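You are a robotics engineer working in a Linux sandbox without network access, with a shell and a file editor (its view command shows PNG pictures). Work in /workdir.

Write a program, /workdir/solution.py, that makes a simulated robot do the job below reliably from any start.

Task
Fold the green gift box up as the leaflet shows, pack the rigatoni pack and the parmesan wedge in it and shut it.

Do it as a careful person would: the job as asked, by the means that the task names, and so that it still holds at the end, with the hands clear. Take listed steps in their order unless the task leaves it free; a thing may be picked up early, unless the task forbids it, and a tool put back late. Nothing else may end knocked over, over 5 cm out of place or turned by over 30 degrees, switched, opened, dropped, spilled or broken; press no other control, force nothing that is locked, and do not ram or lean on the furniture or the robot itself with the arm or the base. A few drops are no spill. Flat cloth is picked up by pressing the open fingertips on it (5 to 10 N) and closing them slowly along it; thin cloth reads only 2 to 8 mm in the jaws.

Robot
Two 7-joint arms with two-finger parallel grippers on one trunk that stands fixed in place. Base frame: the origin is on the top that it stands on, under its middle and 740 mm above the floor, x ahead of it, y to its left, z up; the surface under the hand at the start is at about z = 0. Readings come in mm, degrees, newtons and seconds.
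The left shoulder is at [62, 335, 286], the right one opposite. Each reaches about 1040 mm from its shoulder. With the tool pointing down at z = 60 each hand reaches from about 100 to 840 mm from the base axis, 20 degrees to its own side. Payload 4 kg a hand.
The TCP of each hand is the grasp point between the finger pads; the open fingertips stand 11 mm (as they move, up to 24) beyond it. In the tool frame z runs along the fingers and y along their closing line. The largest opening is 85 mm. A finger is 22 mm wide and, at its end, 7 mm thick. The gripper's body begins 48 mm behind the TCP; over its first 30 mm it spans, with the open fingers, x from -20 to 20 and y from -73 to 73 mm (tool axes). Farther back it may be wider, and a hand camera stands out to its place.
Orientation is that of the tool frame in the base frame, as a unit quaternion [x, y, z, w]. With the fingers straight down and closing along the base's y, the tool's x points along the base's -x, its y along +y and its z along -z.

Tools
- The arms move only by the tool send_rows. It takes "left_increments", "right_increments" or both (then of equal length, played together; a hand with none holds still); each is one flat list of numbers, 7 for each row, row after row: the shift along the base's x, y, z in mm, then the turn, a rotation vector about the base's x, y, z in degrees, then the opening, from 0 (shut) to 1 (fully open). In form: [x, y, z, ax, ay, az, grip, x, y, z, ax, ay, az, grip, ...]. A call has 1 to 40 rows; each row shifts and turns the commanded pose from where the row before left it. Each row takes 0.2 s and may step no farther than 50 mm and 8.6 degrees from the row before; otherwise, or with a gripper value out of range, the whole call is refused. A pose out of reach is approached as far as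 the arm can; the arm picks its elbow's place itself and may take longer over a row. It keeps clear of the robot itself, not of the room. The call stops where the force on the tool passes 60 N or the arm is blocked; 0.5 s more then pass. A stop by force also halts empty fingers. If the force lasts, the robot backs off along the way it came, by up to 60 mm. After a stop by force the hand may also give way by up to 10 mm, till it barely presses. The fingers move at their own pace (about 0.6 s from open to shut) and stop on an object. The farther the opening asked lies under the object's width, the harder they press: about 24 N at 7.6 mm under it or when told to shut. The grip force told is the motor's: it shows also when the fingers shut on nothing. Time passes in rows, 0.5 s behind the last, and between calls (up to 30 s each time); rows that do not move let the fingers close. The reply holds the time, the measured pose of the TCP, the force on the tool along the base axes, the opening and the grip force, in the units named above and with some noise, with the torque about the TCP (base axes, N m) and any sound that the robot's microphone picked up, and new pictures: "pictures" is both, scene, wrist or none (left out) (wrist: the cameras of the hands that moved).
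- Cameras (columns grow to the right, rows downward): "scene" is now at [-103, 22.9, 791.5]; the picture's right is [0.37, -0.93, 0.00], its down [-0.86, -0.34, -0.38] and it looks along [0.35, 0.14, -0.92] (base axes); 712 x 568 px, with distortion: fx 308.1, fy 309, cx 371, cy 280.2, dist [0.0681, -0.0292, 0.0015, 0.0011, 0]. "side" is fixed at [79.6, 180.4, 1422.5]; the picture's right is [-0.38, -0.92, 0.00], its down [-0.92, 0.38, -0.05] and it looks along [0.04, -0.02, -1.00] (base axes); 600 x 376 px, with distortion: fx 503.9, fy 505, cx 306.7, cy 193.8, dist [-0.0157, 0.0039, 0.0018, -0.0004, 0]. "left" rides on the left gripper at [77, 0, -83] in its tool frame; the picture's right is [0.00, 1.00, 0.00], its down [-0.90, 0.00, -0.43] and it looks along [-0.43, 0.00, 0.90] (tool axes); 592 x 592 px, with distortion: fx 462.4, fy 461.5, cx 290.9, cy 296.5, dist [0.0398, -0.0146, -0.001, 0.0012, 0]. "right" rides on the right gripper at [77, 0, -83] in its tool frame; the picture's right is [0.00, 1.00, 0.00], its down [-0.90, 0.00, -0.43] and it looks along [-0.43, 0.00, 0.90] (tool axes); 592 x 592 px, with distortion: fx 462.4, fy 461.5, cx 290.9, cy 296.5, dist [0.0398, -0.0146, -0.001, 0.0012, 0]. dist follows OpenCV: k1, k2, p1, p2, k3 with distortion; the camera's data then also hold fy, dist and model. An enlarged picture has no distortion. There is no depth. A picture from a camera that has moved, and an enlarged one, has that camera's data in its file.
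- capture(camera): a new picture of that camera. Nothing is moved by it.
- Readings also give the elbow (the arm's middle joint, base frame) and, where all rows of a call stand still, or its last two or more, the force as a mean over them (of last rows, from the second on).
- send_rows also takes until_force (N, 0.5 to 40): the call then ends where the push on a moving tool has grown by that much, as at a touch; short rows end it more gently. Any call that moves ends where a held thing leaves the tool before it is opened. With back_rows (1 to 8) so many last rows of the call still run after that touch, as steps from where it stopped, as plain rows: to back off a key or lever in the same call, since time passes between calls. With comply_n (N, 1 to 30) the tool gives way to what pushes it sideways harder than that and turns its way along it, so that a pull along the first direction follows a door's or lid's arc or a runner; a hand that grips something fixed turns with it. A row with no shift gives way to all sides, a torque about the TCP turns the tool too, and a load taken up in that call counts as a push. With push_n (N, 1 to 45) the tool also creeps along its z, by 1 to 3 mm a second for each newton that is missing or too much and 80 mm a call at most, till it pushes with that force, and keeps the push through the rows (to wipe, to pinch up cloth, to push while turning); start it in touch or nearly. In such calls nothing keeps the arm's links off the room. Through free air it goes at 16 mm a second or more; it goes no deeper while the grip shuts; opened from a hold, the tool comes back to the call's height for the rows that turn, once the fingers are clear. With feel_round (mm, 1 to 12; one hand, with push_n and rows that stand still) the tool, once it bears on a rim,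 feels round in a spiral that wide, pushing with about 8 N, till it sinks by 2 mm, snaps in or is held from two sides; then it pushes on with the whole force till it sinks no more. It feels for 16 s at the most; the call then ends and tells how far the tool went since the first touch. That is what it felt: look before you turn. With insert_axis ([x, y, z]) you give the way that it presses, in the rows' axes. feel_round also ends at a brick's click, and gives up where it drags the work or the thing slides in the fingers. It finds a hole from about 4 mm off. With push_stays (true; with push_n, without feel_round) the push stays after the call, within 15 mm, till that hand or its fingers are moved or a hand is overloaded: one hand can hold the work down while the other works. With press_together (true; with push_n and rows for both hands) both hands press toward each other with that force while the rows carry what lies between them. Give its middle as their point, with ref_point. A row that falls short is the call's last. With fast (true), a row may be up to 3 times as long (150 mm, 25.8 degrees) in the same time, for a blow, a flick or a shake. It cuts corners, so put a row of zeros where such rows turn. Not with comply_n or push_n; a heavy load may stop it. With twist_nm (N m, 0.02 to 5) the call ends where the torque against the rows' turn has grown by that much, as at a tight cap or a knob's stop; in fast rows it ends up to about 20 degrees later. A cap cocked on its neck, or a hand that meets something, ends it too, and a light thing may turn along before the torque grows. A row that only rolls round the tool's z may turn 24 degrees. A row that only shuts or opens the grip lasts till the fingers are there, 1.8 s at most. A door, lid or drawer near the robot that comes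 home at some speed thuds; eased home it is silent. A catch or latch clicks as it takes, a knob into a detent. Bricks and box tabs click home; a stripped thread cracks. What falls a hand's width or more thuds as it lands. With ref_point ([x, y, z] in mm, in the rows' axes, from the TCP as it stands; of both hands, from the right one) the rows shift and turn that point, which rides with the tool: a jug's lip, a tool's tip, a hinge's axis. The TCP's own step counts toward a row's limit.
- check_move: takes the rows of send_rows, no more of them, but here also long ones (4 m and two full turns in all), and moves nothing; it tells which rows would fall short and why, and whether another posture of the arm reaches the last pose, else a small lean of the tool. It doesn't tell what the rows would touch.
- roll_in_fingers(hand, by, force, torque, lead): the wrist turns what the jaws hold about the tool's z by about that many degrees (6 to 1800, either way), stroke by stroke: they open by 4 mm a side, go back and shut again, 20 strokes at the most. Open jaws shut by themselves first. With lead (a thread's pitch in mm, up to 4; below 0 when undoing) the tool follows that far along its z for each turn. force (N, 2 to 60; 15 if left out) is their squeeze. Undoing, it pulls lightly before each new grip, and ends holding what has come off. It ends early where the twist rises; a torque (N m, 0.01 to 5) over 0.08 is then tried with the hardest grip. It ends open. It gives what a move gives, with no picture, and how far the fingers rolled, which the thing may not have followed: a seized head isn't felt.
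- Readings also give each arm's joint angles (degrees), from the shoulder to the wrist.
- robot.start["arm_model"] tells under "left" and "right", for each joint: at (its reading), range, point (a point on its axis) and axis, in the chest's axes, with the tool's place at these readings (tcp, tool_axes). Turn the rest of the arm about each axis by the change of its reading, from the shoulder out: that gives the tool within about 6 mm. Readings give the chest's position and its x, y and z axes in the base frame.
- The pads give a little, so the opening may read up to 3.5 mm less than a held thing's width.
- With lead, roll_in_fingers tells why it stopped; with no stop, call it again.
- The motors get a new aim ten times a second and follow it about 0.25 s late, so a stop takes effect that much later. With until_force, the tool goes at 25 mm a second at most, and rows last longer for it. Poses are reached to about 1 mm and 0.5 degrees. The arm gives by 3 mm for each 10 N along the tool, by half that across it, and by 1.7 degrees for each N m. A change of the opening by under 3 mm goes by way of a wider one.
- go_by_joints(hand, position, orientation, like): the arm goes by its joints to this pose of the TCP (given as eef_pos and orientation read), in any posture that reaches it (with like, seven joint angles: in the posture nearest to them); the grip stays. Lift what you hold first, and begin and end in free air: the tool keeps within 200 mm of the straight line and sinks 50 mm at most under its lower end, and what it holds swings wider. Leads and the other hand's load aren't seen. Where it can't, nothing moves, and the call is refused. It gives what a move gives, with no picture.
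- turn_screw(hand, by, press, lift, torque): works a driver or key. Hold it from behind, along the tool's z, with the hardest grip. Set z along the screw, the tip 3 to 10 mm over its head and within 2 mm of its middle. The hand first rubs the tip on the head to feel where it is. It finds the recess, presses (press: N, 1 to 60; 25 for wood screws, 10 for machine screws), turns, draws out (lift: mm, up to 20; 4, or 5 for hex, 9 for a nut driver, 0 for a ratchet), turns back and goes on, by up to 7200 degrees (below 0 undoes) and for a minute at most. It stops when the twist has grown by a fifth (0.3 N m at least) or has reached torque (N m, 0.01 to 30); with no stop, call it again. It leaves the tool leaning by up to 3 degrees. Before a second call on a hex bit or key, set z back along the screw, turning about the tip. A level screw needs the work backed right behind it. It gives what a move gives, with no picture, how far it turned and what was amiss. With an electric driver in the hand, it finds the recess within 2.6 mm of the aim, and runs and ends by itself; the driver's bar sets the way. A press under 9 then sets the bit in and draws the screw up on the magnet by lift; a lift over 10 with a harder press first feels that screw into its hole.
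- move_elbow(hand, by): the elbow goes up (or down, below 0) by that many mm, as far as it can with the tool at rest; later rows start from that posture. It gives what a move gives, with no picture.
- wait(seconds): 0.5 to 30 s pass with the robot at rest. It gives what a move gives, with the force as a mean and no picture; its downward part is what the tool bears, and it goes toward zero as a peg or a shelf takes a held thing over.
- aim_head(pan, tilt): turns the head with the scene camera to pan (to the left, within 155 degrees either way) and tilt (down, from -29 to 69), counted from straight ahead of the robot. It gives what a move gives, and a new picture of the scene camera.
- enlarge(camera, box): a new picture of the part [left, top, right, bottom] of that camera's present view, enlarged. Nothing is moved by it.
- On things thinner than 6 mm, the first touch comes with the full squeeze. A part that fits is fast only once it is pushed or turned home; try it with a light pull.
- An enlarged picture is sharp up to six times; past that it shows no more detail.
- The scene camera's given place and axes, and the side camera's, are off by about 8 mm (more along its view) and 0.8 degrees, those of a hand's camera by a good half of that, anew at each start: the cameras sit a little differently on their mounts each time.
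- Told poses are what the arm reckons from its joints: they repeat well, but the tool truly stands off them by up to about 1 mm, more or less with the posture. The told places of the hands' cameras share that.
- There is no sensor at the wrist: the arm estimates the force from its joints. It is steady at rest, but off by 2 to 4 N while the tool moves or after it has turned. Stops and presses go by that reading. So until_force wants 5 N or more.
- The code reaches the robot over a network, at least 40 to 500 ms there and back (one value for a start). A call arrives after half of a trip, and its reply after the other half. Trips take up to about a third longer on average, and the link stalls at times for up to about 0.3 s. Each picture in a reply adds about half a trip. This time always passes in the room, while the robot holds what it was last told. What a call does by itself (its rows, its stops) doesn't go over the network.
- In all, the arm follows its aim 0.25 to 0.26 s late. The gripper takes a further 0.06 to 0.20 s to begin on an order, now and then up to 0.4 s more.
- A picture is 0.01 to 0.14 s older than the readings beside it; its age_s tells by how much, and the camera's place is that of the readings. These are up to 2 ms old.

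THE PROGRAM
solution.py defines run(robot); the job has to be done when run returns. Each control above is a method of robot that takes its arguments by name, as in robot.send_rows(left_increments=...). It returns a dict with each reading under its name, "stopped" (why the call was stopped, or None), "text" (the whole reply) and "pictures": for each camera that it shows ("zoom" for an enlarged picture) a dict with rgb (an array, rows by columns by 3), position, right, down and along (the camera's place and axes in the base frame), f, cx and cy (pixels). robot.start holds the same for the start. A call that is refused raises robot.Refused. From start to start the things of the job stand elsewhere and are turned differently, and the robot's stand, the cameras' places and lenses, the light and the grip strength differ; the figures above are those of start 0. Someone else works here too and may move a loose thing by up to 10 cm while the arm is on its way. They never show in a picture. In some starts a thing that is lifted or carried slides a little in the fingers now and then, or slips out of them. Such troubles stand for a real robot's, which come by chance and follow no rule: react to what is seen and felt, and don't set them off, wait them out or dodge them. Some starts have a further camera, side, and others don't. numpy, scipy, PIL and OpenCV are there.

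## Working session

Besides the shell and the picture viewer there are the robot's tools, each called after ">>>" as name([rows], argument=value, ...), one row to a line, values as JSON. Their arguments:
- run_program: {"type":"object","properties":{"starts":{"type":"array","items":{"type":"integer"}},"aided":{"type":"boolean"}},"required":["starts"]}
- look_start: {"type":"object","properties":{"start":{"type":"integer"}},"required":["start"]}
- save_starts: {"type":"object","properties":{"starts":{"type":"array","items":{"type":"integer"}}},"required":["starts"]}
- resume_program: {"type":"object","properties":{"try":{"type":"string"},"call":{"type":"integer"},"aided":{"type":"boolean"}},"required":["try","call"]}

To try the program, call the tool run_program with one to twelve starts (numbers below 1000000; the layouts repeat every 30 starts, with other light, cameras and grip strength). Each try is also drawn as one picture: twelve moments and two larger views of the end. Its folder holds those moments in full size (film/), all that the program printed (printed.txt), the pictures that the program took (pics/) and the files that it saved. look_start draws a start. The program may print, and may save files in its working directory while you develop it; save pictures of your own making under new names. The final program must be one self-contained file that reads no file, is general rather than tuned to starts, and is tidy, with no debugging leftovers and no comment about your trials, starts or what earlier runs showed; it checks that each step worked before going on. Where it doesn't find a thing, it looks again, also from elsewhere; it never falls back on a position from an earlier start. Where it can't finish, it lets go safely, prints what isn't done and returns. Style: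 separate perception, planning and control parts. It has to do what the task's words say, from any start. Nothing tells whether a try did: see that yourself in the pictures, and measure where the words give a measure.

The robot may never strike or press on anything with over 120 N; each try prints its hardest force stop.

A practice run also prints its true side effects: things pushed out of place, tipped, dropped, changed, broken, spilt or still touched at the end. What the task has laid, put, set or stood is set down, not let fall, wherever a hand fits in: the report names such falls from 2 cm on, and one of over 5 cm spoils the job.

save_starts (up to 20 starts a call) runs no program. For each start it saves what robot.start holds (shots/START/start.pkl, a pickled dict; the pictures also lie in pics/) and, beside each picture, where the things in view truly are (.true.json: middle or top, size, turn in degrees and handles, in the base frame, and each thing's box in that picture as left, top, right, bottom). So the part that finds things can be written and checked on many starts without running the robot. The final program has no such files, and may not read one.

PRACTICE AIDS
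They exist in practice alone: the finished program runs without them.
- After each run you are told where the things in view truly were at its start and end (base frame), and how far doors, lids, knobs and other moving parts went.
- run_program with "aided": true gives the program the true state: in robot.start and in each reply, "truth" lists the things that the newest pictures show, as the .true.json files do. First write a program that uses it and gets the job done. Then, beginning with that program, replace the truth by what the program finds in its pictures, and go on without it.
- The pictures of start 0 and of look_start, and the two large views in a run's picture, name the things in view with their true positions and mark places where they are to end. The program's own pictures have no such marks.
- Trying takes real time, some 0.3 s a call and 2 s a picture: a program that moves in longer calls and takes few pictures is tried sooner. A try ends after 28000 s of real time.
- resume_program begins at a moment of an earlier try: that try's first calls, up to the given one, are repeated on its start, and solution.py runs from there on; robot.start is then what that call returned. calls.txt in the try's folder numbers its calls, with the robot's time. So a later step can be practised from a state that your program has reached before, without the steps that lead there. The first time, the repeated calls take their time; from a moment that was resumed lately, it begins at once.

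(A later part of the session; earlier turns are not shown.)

```bash
cd /workdir; cat src/plan.py src/job.py
```

```text
# ---------------------------------------------------------------------------------------------
# Planning: hand poses and paths
# ---------------------------------------------------------------------------------------------
def on_flap(radius, angle):
    """(out, up) from its crease of a point on the underside of a flap folded by `angle`."""
    return np.array([radius * cosd(angle) + CARD / 2 * sind(angle),
                     radius * sind(angle) + CARD / 2 * (1 - cosd(angle))])


def lifting_arc(length, angles, squeeze):
    """(out, up) of fingers that press `squeeze` mm into a flap's edge and raise it."""
    return [on_flap(length, a) - squeeze * np.array([cosd(a), sind(a) / 2]) for a in angles]


def flap_pose(box, flap, side, out, up, aside=0.0):
    """The sides of both fingers toward the edge of a flap, `out` from its crease.
    As `aside` goes to 1 the fingers draw together on their own side, to leave room for the other hand."""
    if flap == "inner":
        return box.pose(0.0, side * (STRIP_MIDDLE + out + HALF_PAD), up,
                        lean_v=side * 1.0, facing=side * -90.0, gap=10.0)
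    _, (hinge, _), (way, _) = CREASES[flap]
    return box.pose(hinge + way * (out + HALF_PAD), side * 44.0 * aside, up,
                    lean_u=way * 1.5, lean_v=side * 4.0 * aside, facing=side * -180.0, gap=FULL_GAP - 70.0 * aside)


# For each fold angle of an ear: the height of the fingers, their leans along u and v and their facing.
# They keep the gripper's linkage off the ear's top edge. Under the lid's wing a back ear is only reached from the side.
EAR_POSTURES = {-1: ((-32, 12, -19, 0, -190), (10, 12, -21, 0, -195), (35, 17, -19, 3, -195), (60, 25, -11, 6, -190),
                     (90, 30, 0, 9, -180), (120, 22, 10, 9, -180), (155, 11, 17, 6, -180)),
                1: ((33, 27, -10, 9, -177), (60, 27, -7, 9, -178), (90, 28, -5, 9, -180), (120, 22, -10, 9, -180),
                    (155, 11, -15, 6, -180))}
FROM_THE_SIDE = (-45, 20, 0, 39, 90), (40, 20, 0, 36, 90), (115, 22, 2, 32, 150)
# Joint angles at which the wrist, not the elbow, makes the hand lean sideways.
WRIST_TURNED = [5.0, 30.0, 0.0, 138.0, -76.0, 37.0, -22.0]


def ear_pose(box, wall, side, angle, postures=None):
    """Shut fingers against the outer face of an ear folded by `angle`; wall is 1 at the back, -1 in front."""
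    angles, *columns = zip(*postures or EAR_POSTURES[wall])
    z, lean_u, lean_v, facing = (np.interp(angle, angles, column) for column in columns)
    along, outward = np.array([-wall * sind(angle), cosd(angle)]), np.array([wall * cosd(angle), sind(angle)])
    hinge = np.array([wall * (HALF_DEPTH + z * cosd(box.folds["back" if wall > 0 else "front"])), EAR_HINGE])
    u, v = hinge + 36.0 * along + (CARD / 2 + np.abs(outward) @ [HALF_PAD, 10.0]) * outward
    return box.pose(u, side * v, z, lean_u, side * lean_v, side * facing)


def straddle_pose(box, side, v, z, lean, gap, outer):
    """Fingers across a side wall, with the end of the outer or the inner pad at (v, z)."""
    half = (-1 if outer else 1) * gap / 2
    return box.pose(0.0, side * (v + half * cosd(lean)), z - half * sind(lean), 8.0, side * lean, side * -178.0, gap)


def roll_pose(box, side, u, z, lean, gap):
    """Fingers on both faces of a rolled side wall."""
    return box.pose(u, side * (HALF_WIDTH - STRIP / 2), z, lean_u=lean, facing=side * -178.0, gap=gap)


def lid_pose(box, side, back, lid, lean=0.0, depth=-9.5, gap=0.0, du=0.0):
    """The fingers `depth` below the tuck flap's crease, with the back wall and the lid folded by these angles."""
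    u = HALF_DEPTH + WALL * cosd(back) + LID * cosd(back + lid) - depth * sind(lean)
    z = CARD / 2 + WALL * sind(back) + LID * sind(back + lid) - depth * cosd(lean)
    return box.pose(u + du, side * 25.0, z, lean_u=lean, facing=side * -90.0, gap=gap)


def station(side, facing, aside=False):
    """A pose in free air beside the box, or far aside of it, where a hand waits and turns."""
    x, y, z = (310.0, 335.0, 240.0) if aside else (280.0, 210.0, 215.0)
    return hand_pose(x, side * y, z, facing=side * facing, gap=FULL_GAP * aside)


def tuck_pinch(box, side, facing, lid, lean, above=9.0, gap=0.0):
    """Fingers across the tuck flap of the standing box, their ends `above` its crease."""
    u, _, z = box.folded({"lid": lid}).spot("lid", TUCK_HINGE, 0.0)
    return box.pose(u + above * sind(lean), side * 35.0, z + above * cosd(lean), lean, side * 6.0, side * facing, gap)


def wing_pose(box, side, angle, radius=42.0):
    """Shut fingers against the outer face of a wing of the raised lid."""
    along, outward = np.array([sind(angle), cosd(angle)]), np.array([-cosd(angle), sind(angle)])
    inward, v = [CARD / 2, WING_HINGE] + radius * along + (CARD / 2 + np.abs(outward) @ [HALF_PAD, 9.0]) * outward
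    u, _, z = box.spot("lid", LID_HINGE + 63.0, 0.0, inward)
    lean_u = np.interp(angle, [0.0, 90.0, 160.0], [2.0, -5.0, -16.0])
    lean_v = np.interp(angle, [60.0, 160.0], [8.0, 13.0])
    return box.pose(u, side * v, z, lean_u, side * lean_v, side * -180.0)


def lid_held_at(box, pose):
    """The box with its lid as fingers at this pose hold it, just above the tuck flap's crease."""
    u, _, z = box.spot("back", LID_HINGE, 0.0)
    return box.folded({"lid": np.degrees(np.arctan2(pose[2] - z, box.local(pose[:2])[0] - u)) - box.folds["back"]})


def tuck_end_hook(box, side, behind, above):
    """Open fingers astride the end of the tuck flap, the farther one so far behind and above it."""
    u, _, z = box.spot("tuck", TUCK_HINGE + TUCK, 0.0)
    return box.pose(u + behind - FULL_GAP / 2, side * 38.0, z + above, -4.0, side * 10.0, side * 90.0, FULL_GAP)


def tuck_end_push(box, side, lid, ahead=0.0):
    """The sides of both fingers against the end of the tuck flap, from in front."""
    u, _, z = box.folded({"lid": lid}).spot("tuck", TUCK_HINGE + TUCK, 0.0)
    return box.pose(u - HALF_PAD - ahead, side * 35.0, max(z - 22.0, 12.0), -6.0, side * 4.0, side * -170.0, 30.0)


def tucked_in(box):
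    u, _, z = box.spot("tuck", TUCK_HINGE + TUCK, 0.0)
    return u > -HALF_DEPTH - 8.0 and z < WALL - 3.0


def lid_angle(box):
    """How far the lid has come round from lying flat behind the box: 90 is upright, 180 is shut."""
    return box.folds["back"] + box.folds["lid"]


def corner_pose(box, side, lid, tuck, on_lid, on_tuck, clear=0.0):
    """One finger end on the lid and one on the tuck flap, so far from the crease between them."""
    folded = box.folded({"lid": lid, "tuck": tuck})
    rear = folded.spot("lid", TUCK_HINGE - on_lid, 0.0, 0.0)
    front = folded.spot("tuck", TUCK_HINGE + on_tuck, 0.0, -clear)
    (u, _, z), (du, _, dz) = (rear + front) / 2, rear - front
    return box.pose(u, side * 38.0, z, np.degrees(np.arctan2(-dz, du)), side * 3.0, side * -90.0, np.hypot(du, dz))


def hook_pose(box, side, lid, lean, on_lid=12.0, gap=FULL_GAP):
    """Open fingers over the tuck flap, the farther one against the back of the lid."""
    u, _, z = box.folded({"lid": lid}).spot("lid", TUCK_HINGE - on_lid, 0.0, 0.0)
    return box.pose(u - gap / 2 * cosd(lean), side * 38.0, z + gap / 2 * sind(lean),
                    lean, side * 3.0, side * -90.0, gap)


def profile_pose(box, side):
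    """A pose from which the hand's camera sees the lid from the side."""
    x, y = np.clip([box.x + 20.0, side * box.y + 155.0], [280.0, 60.0], [340.0, 175.0])
    return hand_pose(x, side * y, 215.0, lean_y=side * 35.0, facing=side * 90.0, gap=FULL_GAP)


def wall_top_pose(box, side):
    """Open fingers on the top of a finished side wall, clear of the lid."""
    return box.pose(-2.0, side * 94.0, WALL + CARD + 1.0, lean_v=side * 21.0, facing=side * 90.0, gap=70.0)


def blank_shift(box, foot):
    """How far the flat blank lies from where its tuck flap can be lifted."""
    end = min(foot, 430.0) - 55.0 - 49.0 * abs(sind(box.yaw))
    return np.array([end - box.placed([TUCK_HINGE + TUCK, 0.0])[0], -box.placed([110.0, 0.0])[1]])


def drag_poses(box, shift, u):
    """The nearer hand, and from where to where it rubs over the flat card at `u`. The card slips, and lags behind."""
    middle = box.placed([u, 0.0])
    side = LEFT if middle[1] > 0.0 else RIGHT
    start = middle - 0.2 * shift
    end = start + shift * (1.35 + 4.0 / np.linalg.norm(shift))
    near = min((start - shoulder(side)[:2], end - shoulder(side)[:2]), key=np.linalg.norm)
    heading = np.degrees(np.arctan2(near[1], near[0]))
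    lean = np.degrees(np.arcsin(max(0.0, 268.0 - np.linalg.norm(near)) / WRIST_TO_TIP))
    return side, *(hand_pose(*point, HALF_PAD * sind(lean) + 1.0, lean * cosd(heading), lean * sind(heading), heading)
                   for point in (start, end))


def calibration_poses(box):
    """Pairs of poses from which the hands' cameras see the flat blank from several sides."""
    x, y = box.placed([80.0, 0.0])
    return [{side: hand_pose(max(x + ahead, 70.0 + out), y + side * out, 215.0, facing=side * facing, gap=FULL_GAP)
             for side in HAND}
            for ahead, out, facing in ((110.0, 130.0, 0.0), (20.0, 130.0, 80.0), (90.0, 180.0, -70.0))]


def awkwardness(side, pose, foot):
    """What speaks against a low hand pose; infinite where the arm cannot take it or would meet something."""
    def room_to_leaflet(point):
        return (foot - point[0]) * cosd(LEAFLET_LEAN) + point[2] * sind(LEAFLET_LEAN)

    wrist, camera = wrist_of(pose), pose[:3] + tool_axes(pose) @ [92.0, 0.0, -107.0]
    twist = abs(azimuth(side, pose) - pose[5])
    if (np.linalg.norm(wrist - shoulder(side)) < 258.0 or twist > 163.0
            or room_to_leaflet(wrist) < 70.0 or camera[2] < 42.0
            or min(np.hypot(*point[:2]) for point in (wrist, camera, camera - shoulder(side))) < 110.0):
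        return np.inf
    return (max(0.0, 35.0 - room_to_leaflet(camera)) + 0.1 * max(0.0, abs(wrist[1]) - 380.0)
            + 0.1 * max(0.0, twist - 130.0))


def plan_carry(side, food, spot, goals, most_lean, foot, facing_now=None):
    """The easiest way to carry food level from `spot` to one of the `goals` {frame: cost}, as poses on the table.
    Near its own shoulder the arm only reaches down if the hand leans, which it can along the food's length."""
    best = np.inf, None
    for turn, lean in product((0.0, 180.0), np.arange(-most_lean, most_lean + 1, 5.0)):
        def pose_at(x, y, yaw):
            height = max(food.grip_height, 3.0 + HALF_PAD * sind(abs(lean)))
            return Frame(x, y, yaw).pose(0.0, 0.0, height, lean, 0.0, turn)

        first = pose_at(spot.x, spot.y, spot.yaw)
        heading = azimuth(side, first)
        start = np.array([spot.x, spot.y, heading + wrapped(first[5] - heading) - turn])
        base = abs(lean) + awkwardness(side, pose_at(*start), foot)
        if facing_now is not None:
            base += abs(start[2] + turn - facing_now)
        for goal, half_turns in product(goals, (-1, 0, 1)):
            spin = wrapped(2 * (goal.yaw - start[2])) / 2 + 180.0 * half_turns
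            cost = base + 0.05 * abs(spin) + goals[goal]
            if cost < best[0]:
                path = [pose_at(*place) for place in np.linspace(start, [goal.x, goal.y, start[2] + spin], 7)]
                cost += max(awkwardness(side, pose, foot) for pose in path[1:])
                best = min(best, (cost, path), key=lambda plan: plan[0])
    return best[1]


def beside_box(side, box):
    return {Frame(*box.placed([1.0, side * 185.0]), box.yaw + 90.0): 0.0}


def parking_spots(side, foot):
    """{frame: cost} of places beside the room that the folding takes up, and of some only good for a new grip."""
    best = min(330.0, foot - 80.0)
    spots = {Frame(x, side * (348.0 + 0.4 * abs(yaw)), yaw): 0.05 * (best - x) + 0.1 * abs(yaw)
             for x, yaw in product(np.linspace(best, 230.0, 4), (0.0, 20.0, -20.0, 35.0, -35.0))}
    return spots | {Frame(x, side * y, yaw): 100.0
                    for x, y, yaw in product((best, 260.0), (320.0, 250.0), (0.0, 45.0, 90.0, 135.0))}


def room_to_blank(food, spot, box, shift):
    """The least distance between the food and the flat blank while that slides by `shift`."""
    corners = spot.placed(food.outline)
    rim = np.vstack([corners, (corners + np.roll(corners, 1, axis=0)) / 2])
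    points = box.local(np.vstack([rim - part * shift for part in np.linspace(0.0, 1.15, 7)]))
    return min(-cv2.pointPolygonTest(outline.astype(np.float32), tuple(point), True)
               for outline in OUTLINES.values() for point in points)


def in_the_way(food, spot):
    return np.abs(spot.placed(food.outline)[:, 1]).min() < 296.0 or abs(spot.y) < 330.0


# ---------------------------------------------------------------------------------------------
# The job: stages, each of which looks, acts and checks
# ---------------------------------------------------------------------------------------------
# A stage's `states` are the folds that it may leave behind when it breaks off.
Stage = namedtuple("Stage", "name method arguments states", defaults=((), ({},)))
ATTEMPTS = 6
SHUT = 175.0
# The y of the box while a side wall is rolled. The arm can lean out there without its elbow passing the table's side.
ROLLING_PLACE = {RIGHT: 60.0, LEFT: -98.0}


def states(creases, *rows):
    return [dict(zip(creases, row)) for row in rows]


class Job:
    def __init__(self, robot):
        self.hands, self.eyes = Hands(robot), Eyes(robot)
        self.troubles = Trouble, robot.Refused
        self.box = self.view = self.foot = None
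        self.worker = LEFT

    def stages(self):
        """The stages in the leaflet's order."""
        yield Stage("find the blank", self.survey)
        for side, food in zip((LEFT, RIGHT), FOODS):
            yield Stage(f"take the {food.name} out of the blank's way", self.clear_way, (side, food))
        yield Stage("slide the blank to the middle", self.place_blank)
        for side, food in zip((LEFT, RIGHT), FOODS):
            yield Stage(f"put the {food.name} aside", self.park, (side, food))
        yield Stage("fold the back wall", self.back_wall, (), states(
            ("back", "lid", "tuck"), (0, 0, 5), (0, 0, 57), (15, 8, 40), (35, 5, 15), (60, -5, 5), (84, -20, 5)))
        yield Stage("fold the front wall", self.front_wall, (), states(("front",), (5,), (40,), (85,)))
        for side in (-self.worker, self.worker):
            yield Stage(f"fold the {HAND[side]} ears", self.ears, (side,))
        yield Stage("stand the walls upright", self.walls_upright, (RIGHT,))
        for side in (RIGHT, LEFT):
            yield Stage(f"roll the {HAND[side]} wall", self.side_wall, (side,), states(
                [f"{HAND[side]} {panel}" for panel in ("outer", "strip", "inner")],
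                (0, 0, 0), (0, 6, 22), (25, 12, 25), (45, 15, 35), (50, 30, 65), (90, 80, 100)))
        for side, food in zip((LEFT, RIGHT), FOODS):
            yield Stage(f"pack the {food.name}", self.pack, (side, food))
        for side in (RIGHT, LEFT):
            yield Stage(f"fold the {HAND[side]} wing", self.wing, (side,), states(("lid",), (-16,)))
< truncated lines 279-286 >
...        if again:
                    self.recover(stage)
                stage.method(*stage.arguments)
                return True
            except self.troubles as trouble:
                print(f"{stage.name}: {trouble}")
                show(self.hands, f'TROUBLE {trouble}', q=True)  # dev
        return False

    def recover(self, stage):
        let_go(self.hands)
        stand_aside(self.hands)
        if self.box:
            guesses = [self.box.folded(folds) for folds in stage.states]
            self.box, self.view = self.eyes.box(guesses, list(stage.states[0]))

    def leave(self):
        with suppress(*self.troubles):
            let_go(self.hands)

    def look(self, expected=None, creases=()):
        self.box, self.view = self.eyes.box([self.box.folded(expected or {})], creases)

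    def step_back_and_look(self, expected=None, creases=()):
        stand_by(self.hands, {LEFT: None, RIGHT: None})
        self.look(expected, creases)

    def look_while_held(self):
        """Makes sure that the holding hand found the box where it was seen before."""
        before = self.box
        self.look()
        if self.box.distance(before) > 10.0 or abs(self.box.yaw - before.yaw) > 5.0:
            raise Trouble("the box has moved")

    def raised(self, panel):
        """How far a panel is folded, by its cut edge in the last picture; 0 where that does not stand up."""
        box, share = scan_rims(self.view, self.box, {panel: np.arange(24.0, 131.0, 2.0)})
        log('  RIM', panel, box.folds[panel], round(share, 2))  # dev
        if share < 0.25:
            return 0.0
        self.box = box
        return box.folds[panel]

    def survey(self):
        stand_aside(self.hands)
        view = self.eyes.view("scene")
        self.box, self.view = self.eyes.box([search_box(view, Box(200.0, 0.0, 0.0), np.arange(-180.0, 180.0, 4.0))])
        self.foot = self.eyes.leaflet_foot(self.box)

    def find(self, side, food):
        """Looks for food on the table with the head, then with the hands' cameras from several places."""
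        stand_aside(self.hands)
        cameras = HAND[side], "scene", HAND[-side]
        spot = self.eyes.food(food, cameras)
        for x, y, facing in ((260.0, 300.0, -60.0), (360.0, 180.0, 0.0), (300.0, 220.0, -120.0)):
            if spot:
                break
            self.hands.move({side: hand_pose(x, side * y, 250.0, facing=side * facing, gap=FULL_GAP) for side in HAND})
            spot = self.eyes.food(food, cameras)
            stand_aside(self.hands)
        if not spot:
            raise Trouble(f"the {food.name} is not to be seen")
        return spot

    def fetch(self, side, food, spot, goals, most_lean):
        """Closes in on the food, looking again on the way, and carries it to a goal. Returns the last pose."""
        backs, facing = [130.0, 45.0], None
        for _ in range(9):
            path = plan_carry(side, food, spot, goals, most_lean, self.foot, facing)
            if path is None:
                break
            if abs(path[0][5] - self.hands.aim[side][5]) > 20.0:
                backs = [130.0, 45.0]
            if not backs:
                carry_food(self.hands, side, food, path)
                return path[-1]
            come_over(self.hands, side, withdrawn(with_gap(path[0], FULL_GAP), backs.pop(0)))
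            seen, facing = self.eyes.food(food, [HAND[side]], near=spot), path[0][5]
            if not seen:
                break
            if seen.distance(spot) > 5.0:
                backs = [130.0, 45.0] if seen.distance(spot) > 25.0 else [45.0]
            spot = seen
        raise Trouble(f"the {food.name} could not be closed in on")

    def packable(self, side, food, spot):
        goals = beside_box(side, Frame(self.station_x(85.0), 0.0, 0.0))
        return plan_carry(side, food, spot, goals, 20.0, self.foot) is not None

    def put_aside(self, side, food, lies_well, shift):
        """Moves the food aside, clear of a blank that slides by `shift`, till it lies well. Returns where it lies."""
        for _ in range(4):
            spot = self.find(side, food)
            if lies_well(spot):
                return spot
            goals = {goal: cost for goal, cost in parking_spots(side, self.foot).items()
                     if room_to_blank(food, goal, self.box, shift) > 25.0}
            set_down(self.hands, side, self.fetch(side, food, spot, goals, 40.0), FULL_GAP)
        raise Trouble(f"the {food.name} is still in the way")

    def clear_way(self, side, food):
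        def lies_well(spot):
            room_now = room_to_blank(food, spot, self.box, np.zeros(2))
            return room_to_blank(food, spot, self.box, shift) > min(25.0, room_now - 3.0)

        shift = blank_shift(self.box, self.foot)
        self.put_aside(side, food, lies_well, shift)

    def park(self, side, food):
        """Leaves the food clear of the folding, where it can be picked up for packing."""
        def lies_well(spot):
            return not in_the_way(food, spot) and self.packable(side, food, spot)

        return self.put_aside(side, food, lies_well, np.zeros(2))

    def station_x(self, room):
        """Where the box stands for a step that needs so much room between its middle and the leaflet."""
        return min(300.0, self.foot - room)

    def slide(self, shift_of, u):
        """Rubs over the blank at `u` till the shift that it still needs is small."""
        for _ in range(9):
            stand_aside(self.hands)
            self.look()
            shift = shift_of(self.box)
            if -10.0 < shift[0] < 18.0 and abs(shift[1]) < 24.0:
                return
            shift *= min(1.0, 100.0 / np.linalg.norm(shift))
            drag_blank(self.hands, self.box, shift, u)
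            self.box = self.box.moved_to(self.box.x + shift[0], self.box.y + shift[1], self.box.yaw)
        raise Trouble("the blank does not follow the fingers")

    def slide_to_middle(self):
        """Leaves room for a hand between the flat blank's tuck flap and the leaflet."""
        self.slide(lambda box: blank_shift(box, self.foot), LID_HINGE + 48.0)

    def place_blank(self):
        self.slide_to_middle()
        views = []
        for poses in calibration_poses(self.box):
            self.hands.move(poses)
            views += [self.eyes.view(name) for name in HAND.values()]
        stand_aside(self.hands)
        self.box = self.eyes.calibrate(self.box, views)
        self.foot = self.eyes.leaflet_foot(self.box)
        self.worker = LEFT if self.box.yaw > 0.0 else RIGHT

    def back_wall(self):
        hands, side = self.hands, self.worker
        x, y = min(self.foot, 430.0) - 255.0, side * 85.0
        if lid_angle(self.box) + self.box.folds["tuck"] < 40.0:
            self.box = self.box.folded({"back": 0.0, "lid": 0.0})
            if np.abs(blank_shift(self.box, self.foot)).max() > 35.0:
                self.slide_to_middle()
            hold_lid_down(hands, self.box, -side)
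            self.look_while_held()
            stand_up_tuck(hands, self.box, side)
        else:
            if lid_angle(self.box) > 15.0:
                self.slide(lambda box: np.array([x - box.x, y - box.y]), -15.0)
            stand_by(hands, {side: -90.0, -side: 90.0})
        take_by_tuck(hands, self.box, side)
        self.box = self.box.moved_to(x, y, 0.0)
        there = lid_pose(self.box, side, self.box.folds["back"], self.box.folds["lid"])
        hands.move({side: shifted(there, z=1.8)}, step=10, turn=2)
        self.look({"tuck": 90.0 - lid_angle(self.box)})
        fold_back(hands, self.box.moved_to(x, self.box.y, self.box.yaw), side)
        self.box = self.box.moved_to(self.station_x(85.0), side * 55.0, 0.0)
        carry_by_lid(hands, self.box, side)
        self.step_back_and_look({"back": 85.0, "lid": -19.0, "tuck": 6.0} | both("back ear", -13.0),
                                ("back", "lid", "tuck"))
        if self.box.folds["back"] < 74.0:
            raise Trouble("the back wall does not stand")

    def front_wall(self):
        hands, side = self.hands, self.worker
        hold_floor_from_behind(hands, self.box, -side)
        fold_front(hands, self.box, side)
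        hands.move({-side: withdrawn(hands.aim[-side], 100.0)})
        self.step_back_and_look({"front": 88.0} | both("front ear", -14.0), ("back", "lid"))
        if self.raised("front") < 74.0:
            raise Trouble("the front wall does not stand")

    def bring(self, x, y):
        """Slides the box by its front wall to this place, square to the robot."""
        for _ in range(3):
            if abs(self.box.x - x) < 8.0 and abs(self.box.y - y) < 12.0 and abs(self.box.yaw) < 3.5:
                return
            goal = self.box.moved_to(x, y, 0.0)
            shift_by_front(self.hands, self.box, goal, LEFT if y + self.box.y < 0.0 else RIGHT)
            self.box = goal
            self.step_back_and_look(creases=("lid",))
            self.raised("front")
        raise Trouble("the box does not follow the fingers")

    def hold_for_ears(self, side, facing):
        self.bring(max(270.0, self.station_x(116.0)), -side * 55.0)
        stand_by(self.hands, {side: facing, -side: -180.0})
        hold = self.box.pose(0.0, -side * HALF_WIDTH, 0.0, facing=side * 180.0, gap=FULL_GAP)
        hold_down(self.hands, -side, hold, 9.0)
        self.look_while_held()

    def ears(self, side):
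        ears = {-1: f"{HAND[side]} front ear", 1: f"{HAND[side]} back ear"}
        todo = [wall for wall, ear in ears.items() if self.raised(ear) < 76.0]
        self.hold_for_ears(side, 90.0)
        if 1 in todo:
            bend_back_ear(self.hands, self.box, side)
        stand_by(self.hands, {side: -180.0})
        for wall in todo:
            fold_ear(self.hands, self.box, side, wall)
        self.hands.move({-side: at_height(self.hands.aim[-side], 100.0)})
        self.step_back_and_look({ear: 87.0 for ear in ears.values()}, ("back", "lid"))
        self.raised("front")
        if min(self.raised(ear) for ear in ears.values()) < 72.0:
            raise Trouble("an ear does not stay across the box")

    def walls_upright(self, side):
        self.hold_for_ears(side, -180.0)
        for wall in (-1, 1):
            stand_wall_upright(self.hands, self.box, side, wall)
        self.hands.move({-side: at_height(self.hands.aim[-side], 100.0)})
        self.step_back_and_look({"back": 85.0, "front": 88.0}, ("back", "lid"))
        if min(self.raised("front"), self.box.folds["back"]) < 79.0:
            raise Trouble("the walls still lean out")

    def side_wall(self, side):
        hands, name = self.hands, HAND[side]
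        if hands.clicks and self.box.folds[f"{name} outer"] > 75.0:
            return
        hands.clicks = 0
        self.bring(self.station_x(75.0), ROLLING_PLACE[side])
        stand_by(hands, {side: -90.0, -side: 90.0})
        hold = self.box.pose(-2.0, -side * 42.0, 0.0, lean_v=-side * 10.0, facing=-side * 90.0, gap=10.0)
        hold_down(hands, -side, hold, 8.0)
        self.look_while_held()
        roll_side(hands, self.box, side)
        draw_back_upright(hands, self.box, -side)
        press_tabs(hands, self.box, side)
        hands.move({-side: [tuck_end_hook(self.box, -side, 10.0, above) for above in (-14.0, 35.0)]}, step=15)
        hands.go_by_joints(side, station(side, -90.0))
        if not hands.clicks:
            raise Trouble("the tabs did not click home")
        rolled = {f"{name} outer": 90.0, f"{name} strip": 80.0, f"{name} inner": 100.0, "back": 89.0}
        self.step_back_and_look(rolled, ("lid",))

    def pack(self, side, food):
        if food_in_box(self.view, food, self.box):
            return
        self.bring(self.station_x(85.0), 0.0)
        spot = self.find(side, food)
        if not self.packable(side, food, spot):
            spot = self.park(side, food)
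        self.fetch(side, food, spot, beside_box(side, self.box), 20.0)
        self.look()
        lower_into_box(self.hands, side, food, self.box)
        self.step_back_and_look(creases=("lid",))
        if not food_in_box(self.view, food, self.box):
            raise Trouble(f"the {food.name} is not to be seen in the box")

    def wing(self, side):
        hands, wing = self.hands, f"{HAND[side]} wing"
        self.bring(self.station_x(85.0), 0.0)
        stand_by(hands, {-side: 90.0, side: -180.0})
        pinch_tuck(hands, self.box, -side, 90.0)
        self.look({"lid": -8.0})
        self.box = lid_held_at(self.box, hands.measured(-side))
        fold_wing(hands, self.box, side)
        let_go_of_tuck(hands, -side)
        self.step_back_and_look({wing: 95.0, "lid": -15.0}, ("lid",))
        if self.raised(wing) < 84.0:
            raise Trouble("the wing does not stay across the lid")

    def hold_for_lid(self, side, facing):
        stand_by(self.hands, {side: facing, -side: 90.0})
        hold_wall_top(self.hands, self.box, -side)
        self.look_while_held()

    def look_at_lid(self):
        """Finds how the lid and its tuck flap stand, from the side, and then the box from above."""
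        if self.hands.aim[LEFT][2] < 100.0:
            self.hands.move({LEFT: withdrawn(self.hands.aim[LEFT], 100.0)})
        stand_by(self.hands, {LEFT: 90.0, RIGHT: None})
        self.hands.move({LEFT: profile_pose(self.box, LEFT), RIGHT: shifted(self.hands.aim[RIGHT], y=-100.0)})
        self.box = self.eyes.lid(self.box, HAND[LEFT])
        self.step_back_and_look()

    def ready_lid(self):
        """Leaves the lid leaning back, with its tuck flap bent forward."""
        hands = self.hands
        if lid_angle(self.box) > 95.0:
            self.hold_for_lid(RIGHT, -170.0)
            push_lid_back(hands, self.box, RIGHT)
            self.look_at_lid()
        self.bring(self.station_x(85.0), 0.0)
        self.hold_for_lid(RIGHT, -90.0)
        pinch_tuck(hands, self.box, RIGHT, -90.0)
        crease_tuck(hands, self.box, RIGHT)
        self.look_at_lid()
        if self.box.folds["tuck"] < 35.0:
            raise Trouble("the tuck flap does not stay bent")

    def shut(self):
        hands = self.hands
        self.look_at_lid()
        if lid_angle(self.box) >= SHUT or tucked_in(self.box):
            self.hold_for_lid(RIGHT, -90.0)
            hands.move({RIGHT: withdrawn(hook_pose(self.box, RIGHT, self.box.folds["lid"], 14.0, 44.0, 30.0), 40.0)})
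        else:
            self.ready_lid()
            self.hold_for_lid(RIGHT, -90.0)
            steer_tuck_in(hands, self.box, RIGHT)
        press_lid(hands, self.box, RIGHT)
        self.look_at_lid()
        if lid_angle(self.box) < SHUT:
            raise Trouble("the lid is not shut")


def run(robot):
    job = Job(robot)
    for stage in job.stages():
        if not job.attempt(stage):
            print(f"Not done: {stage.name}, and what comes after it.")
            break
    else:
        print("The box is folded, packed and shut.")
    job.leave()
```

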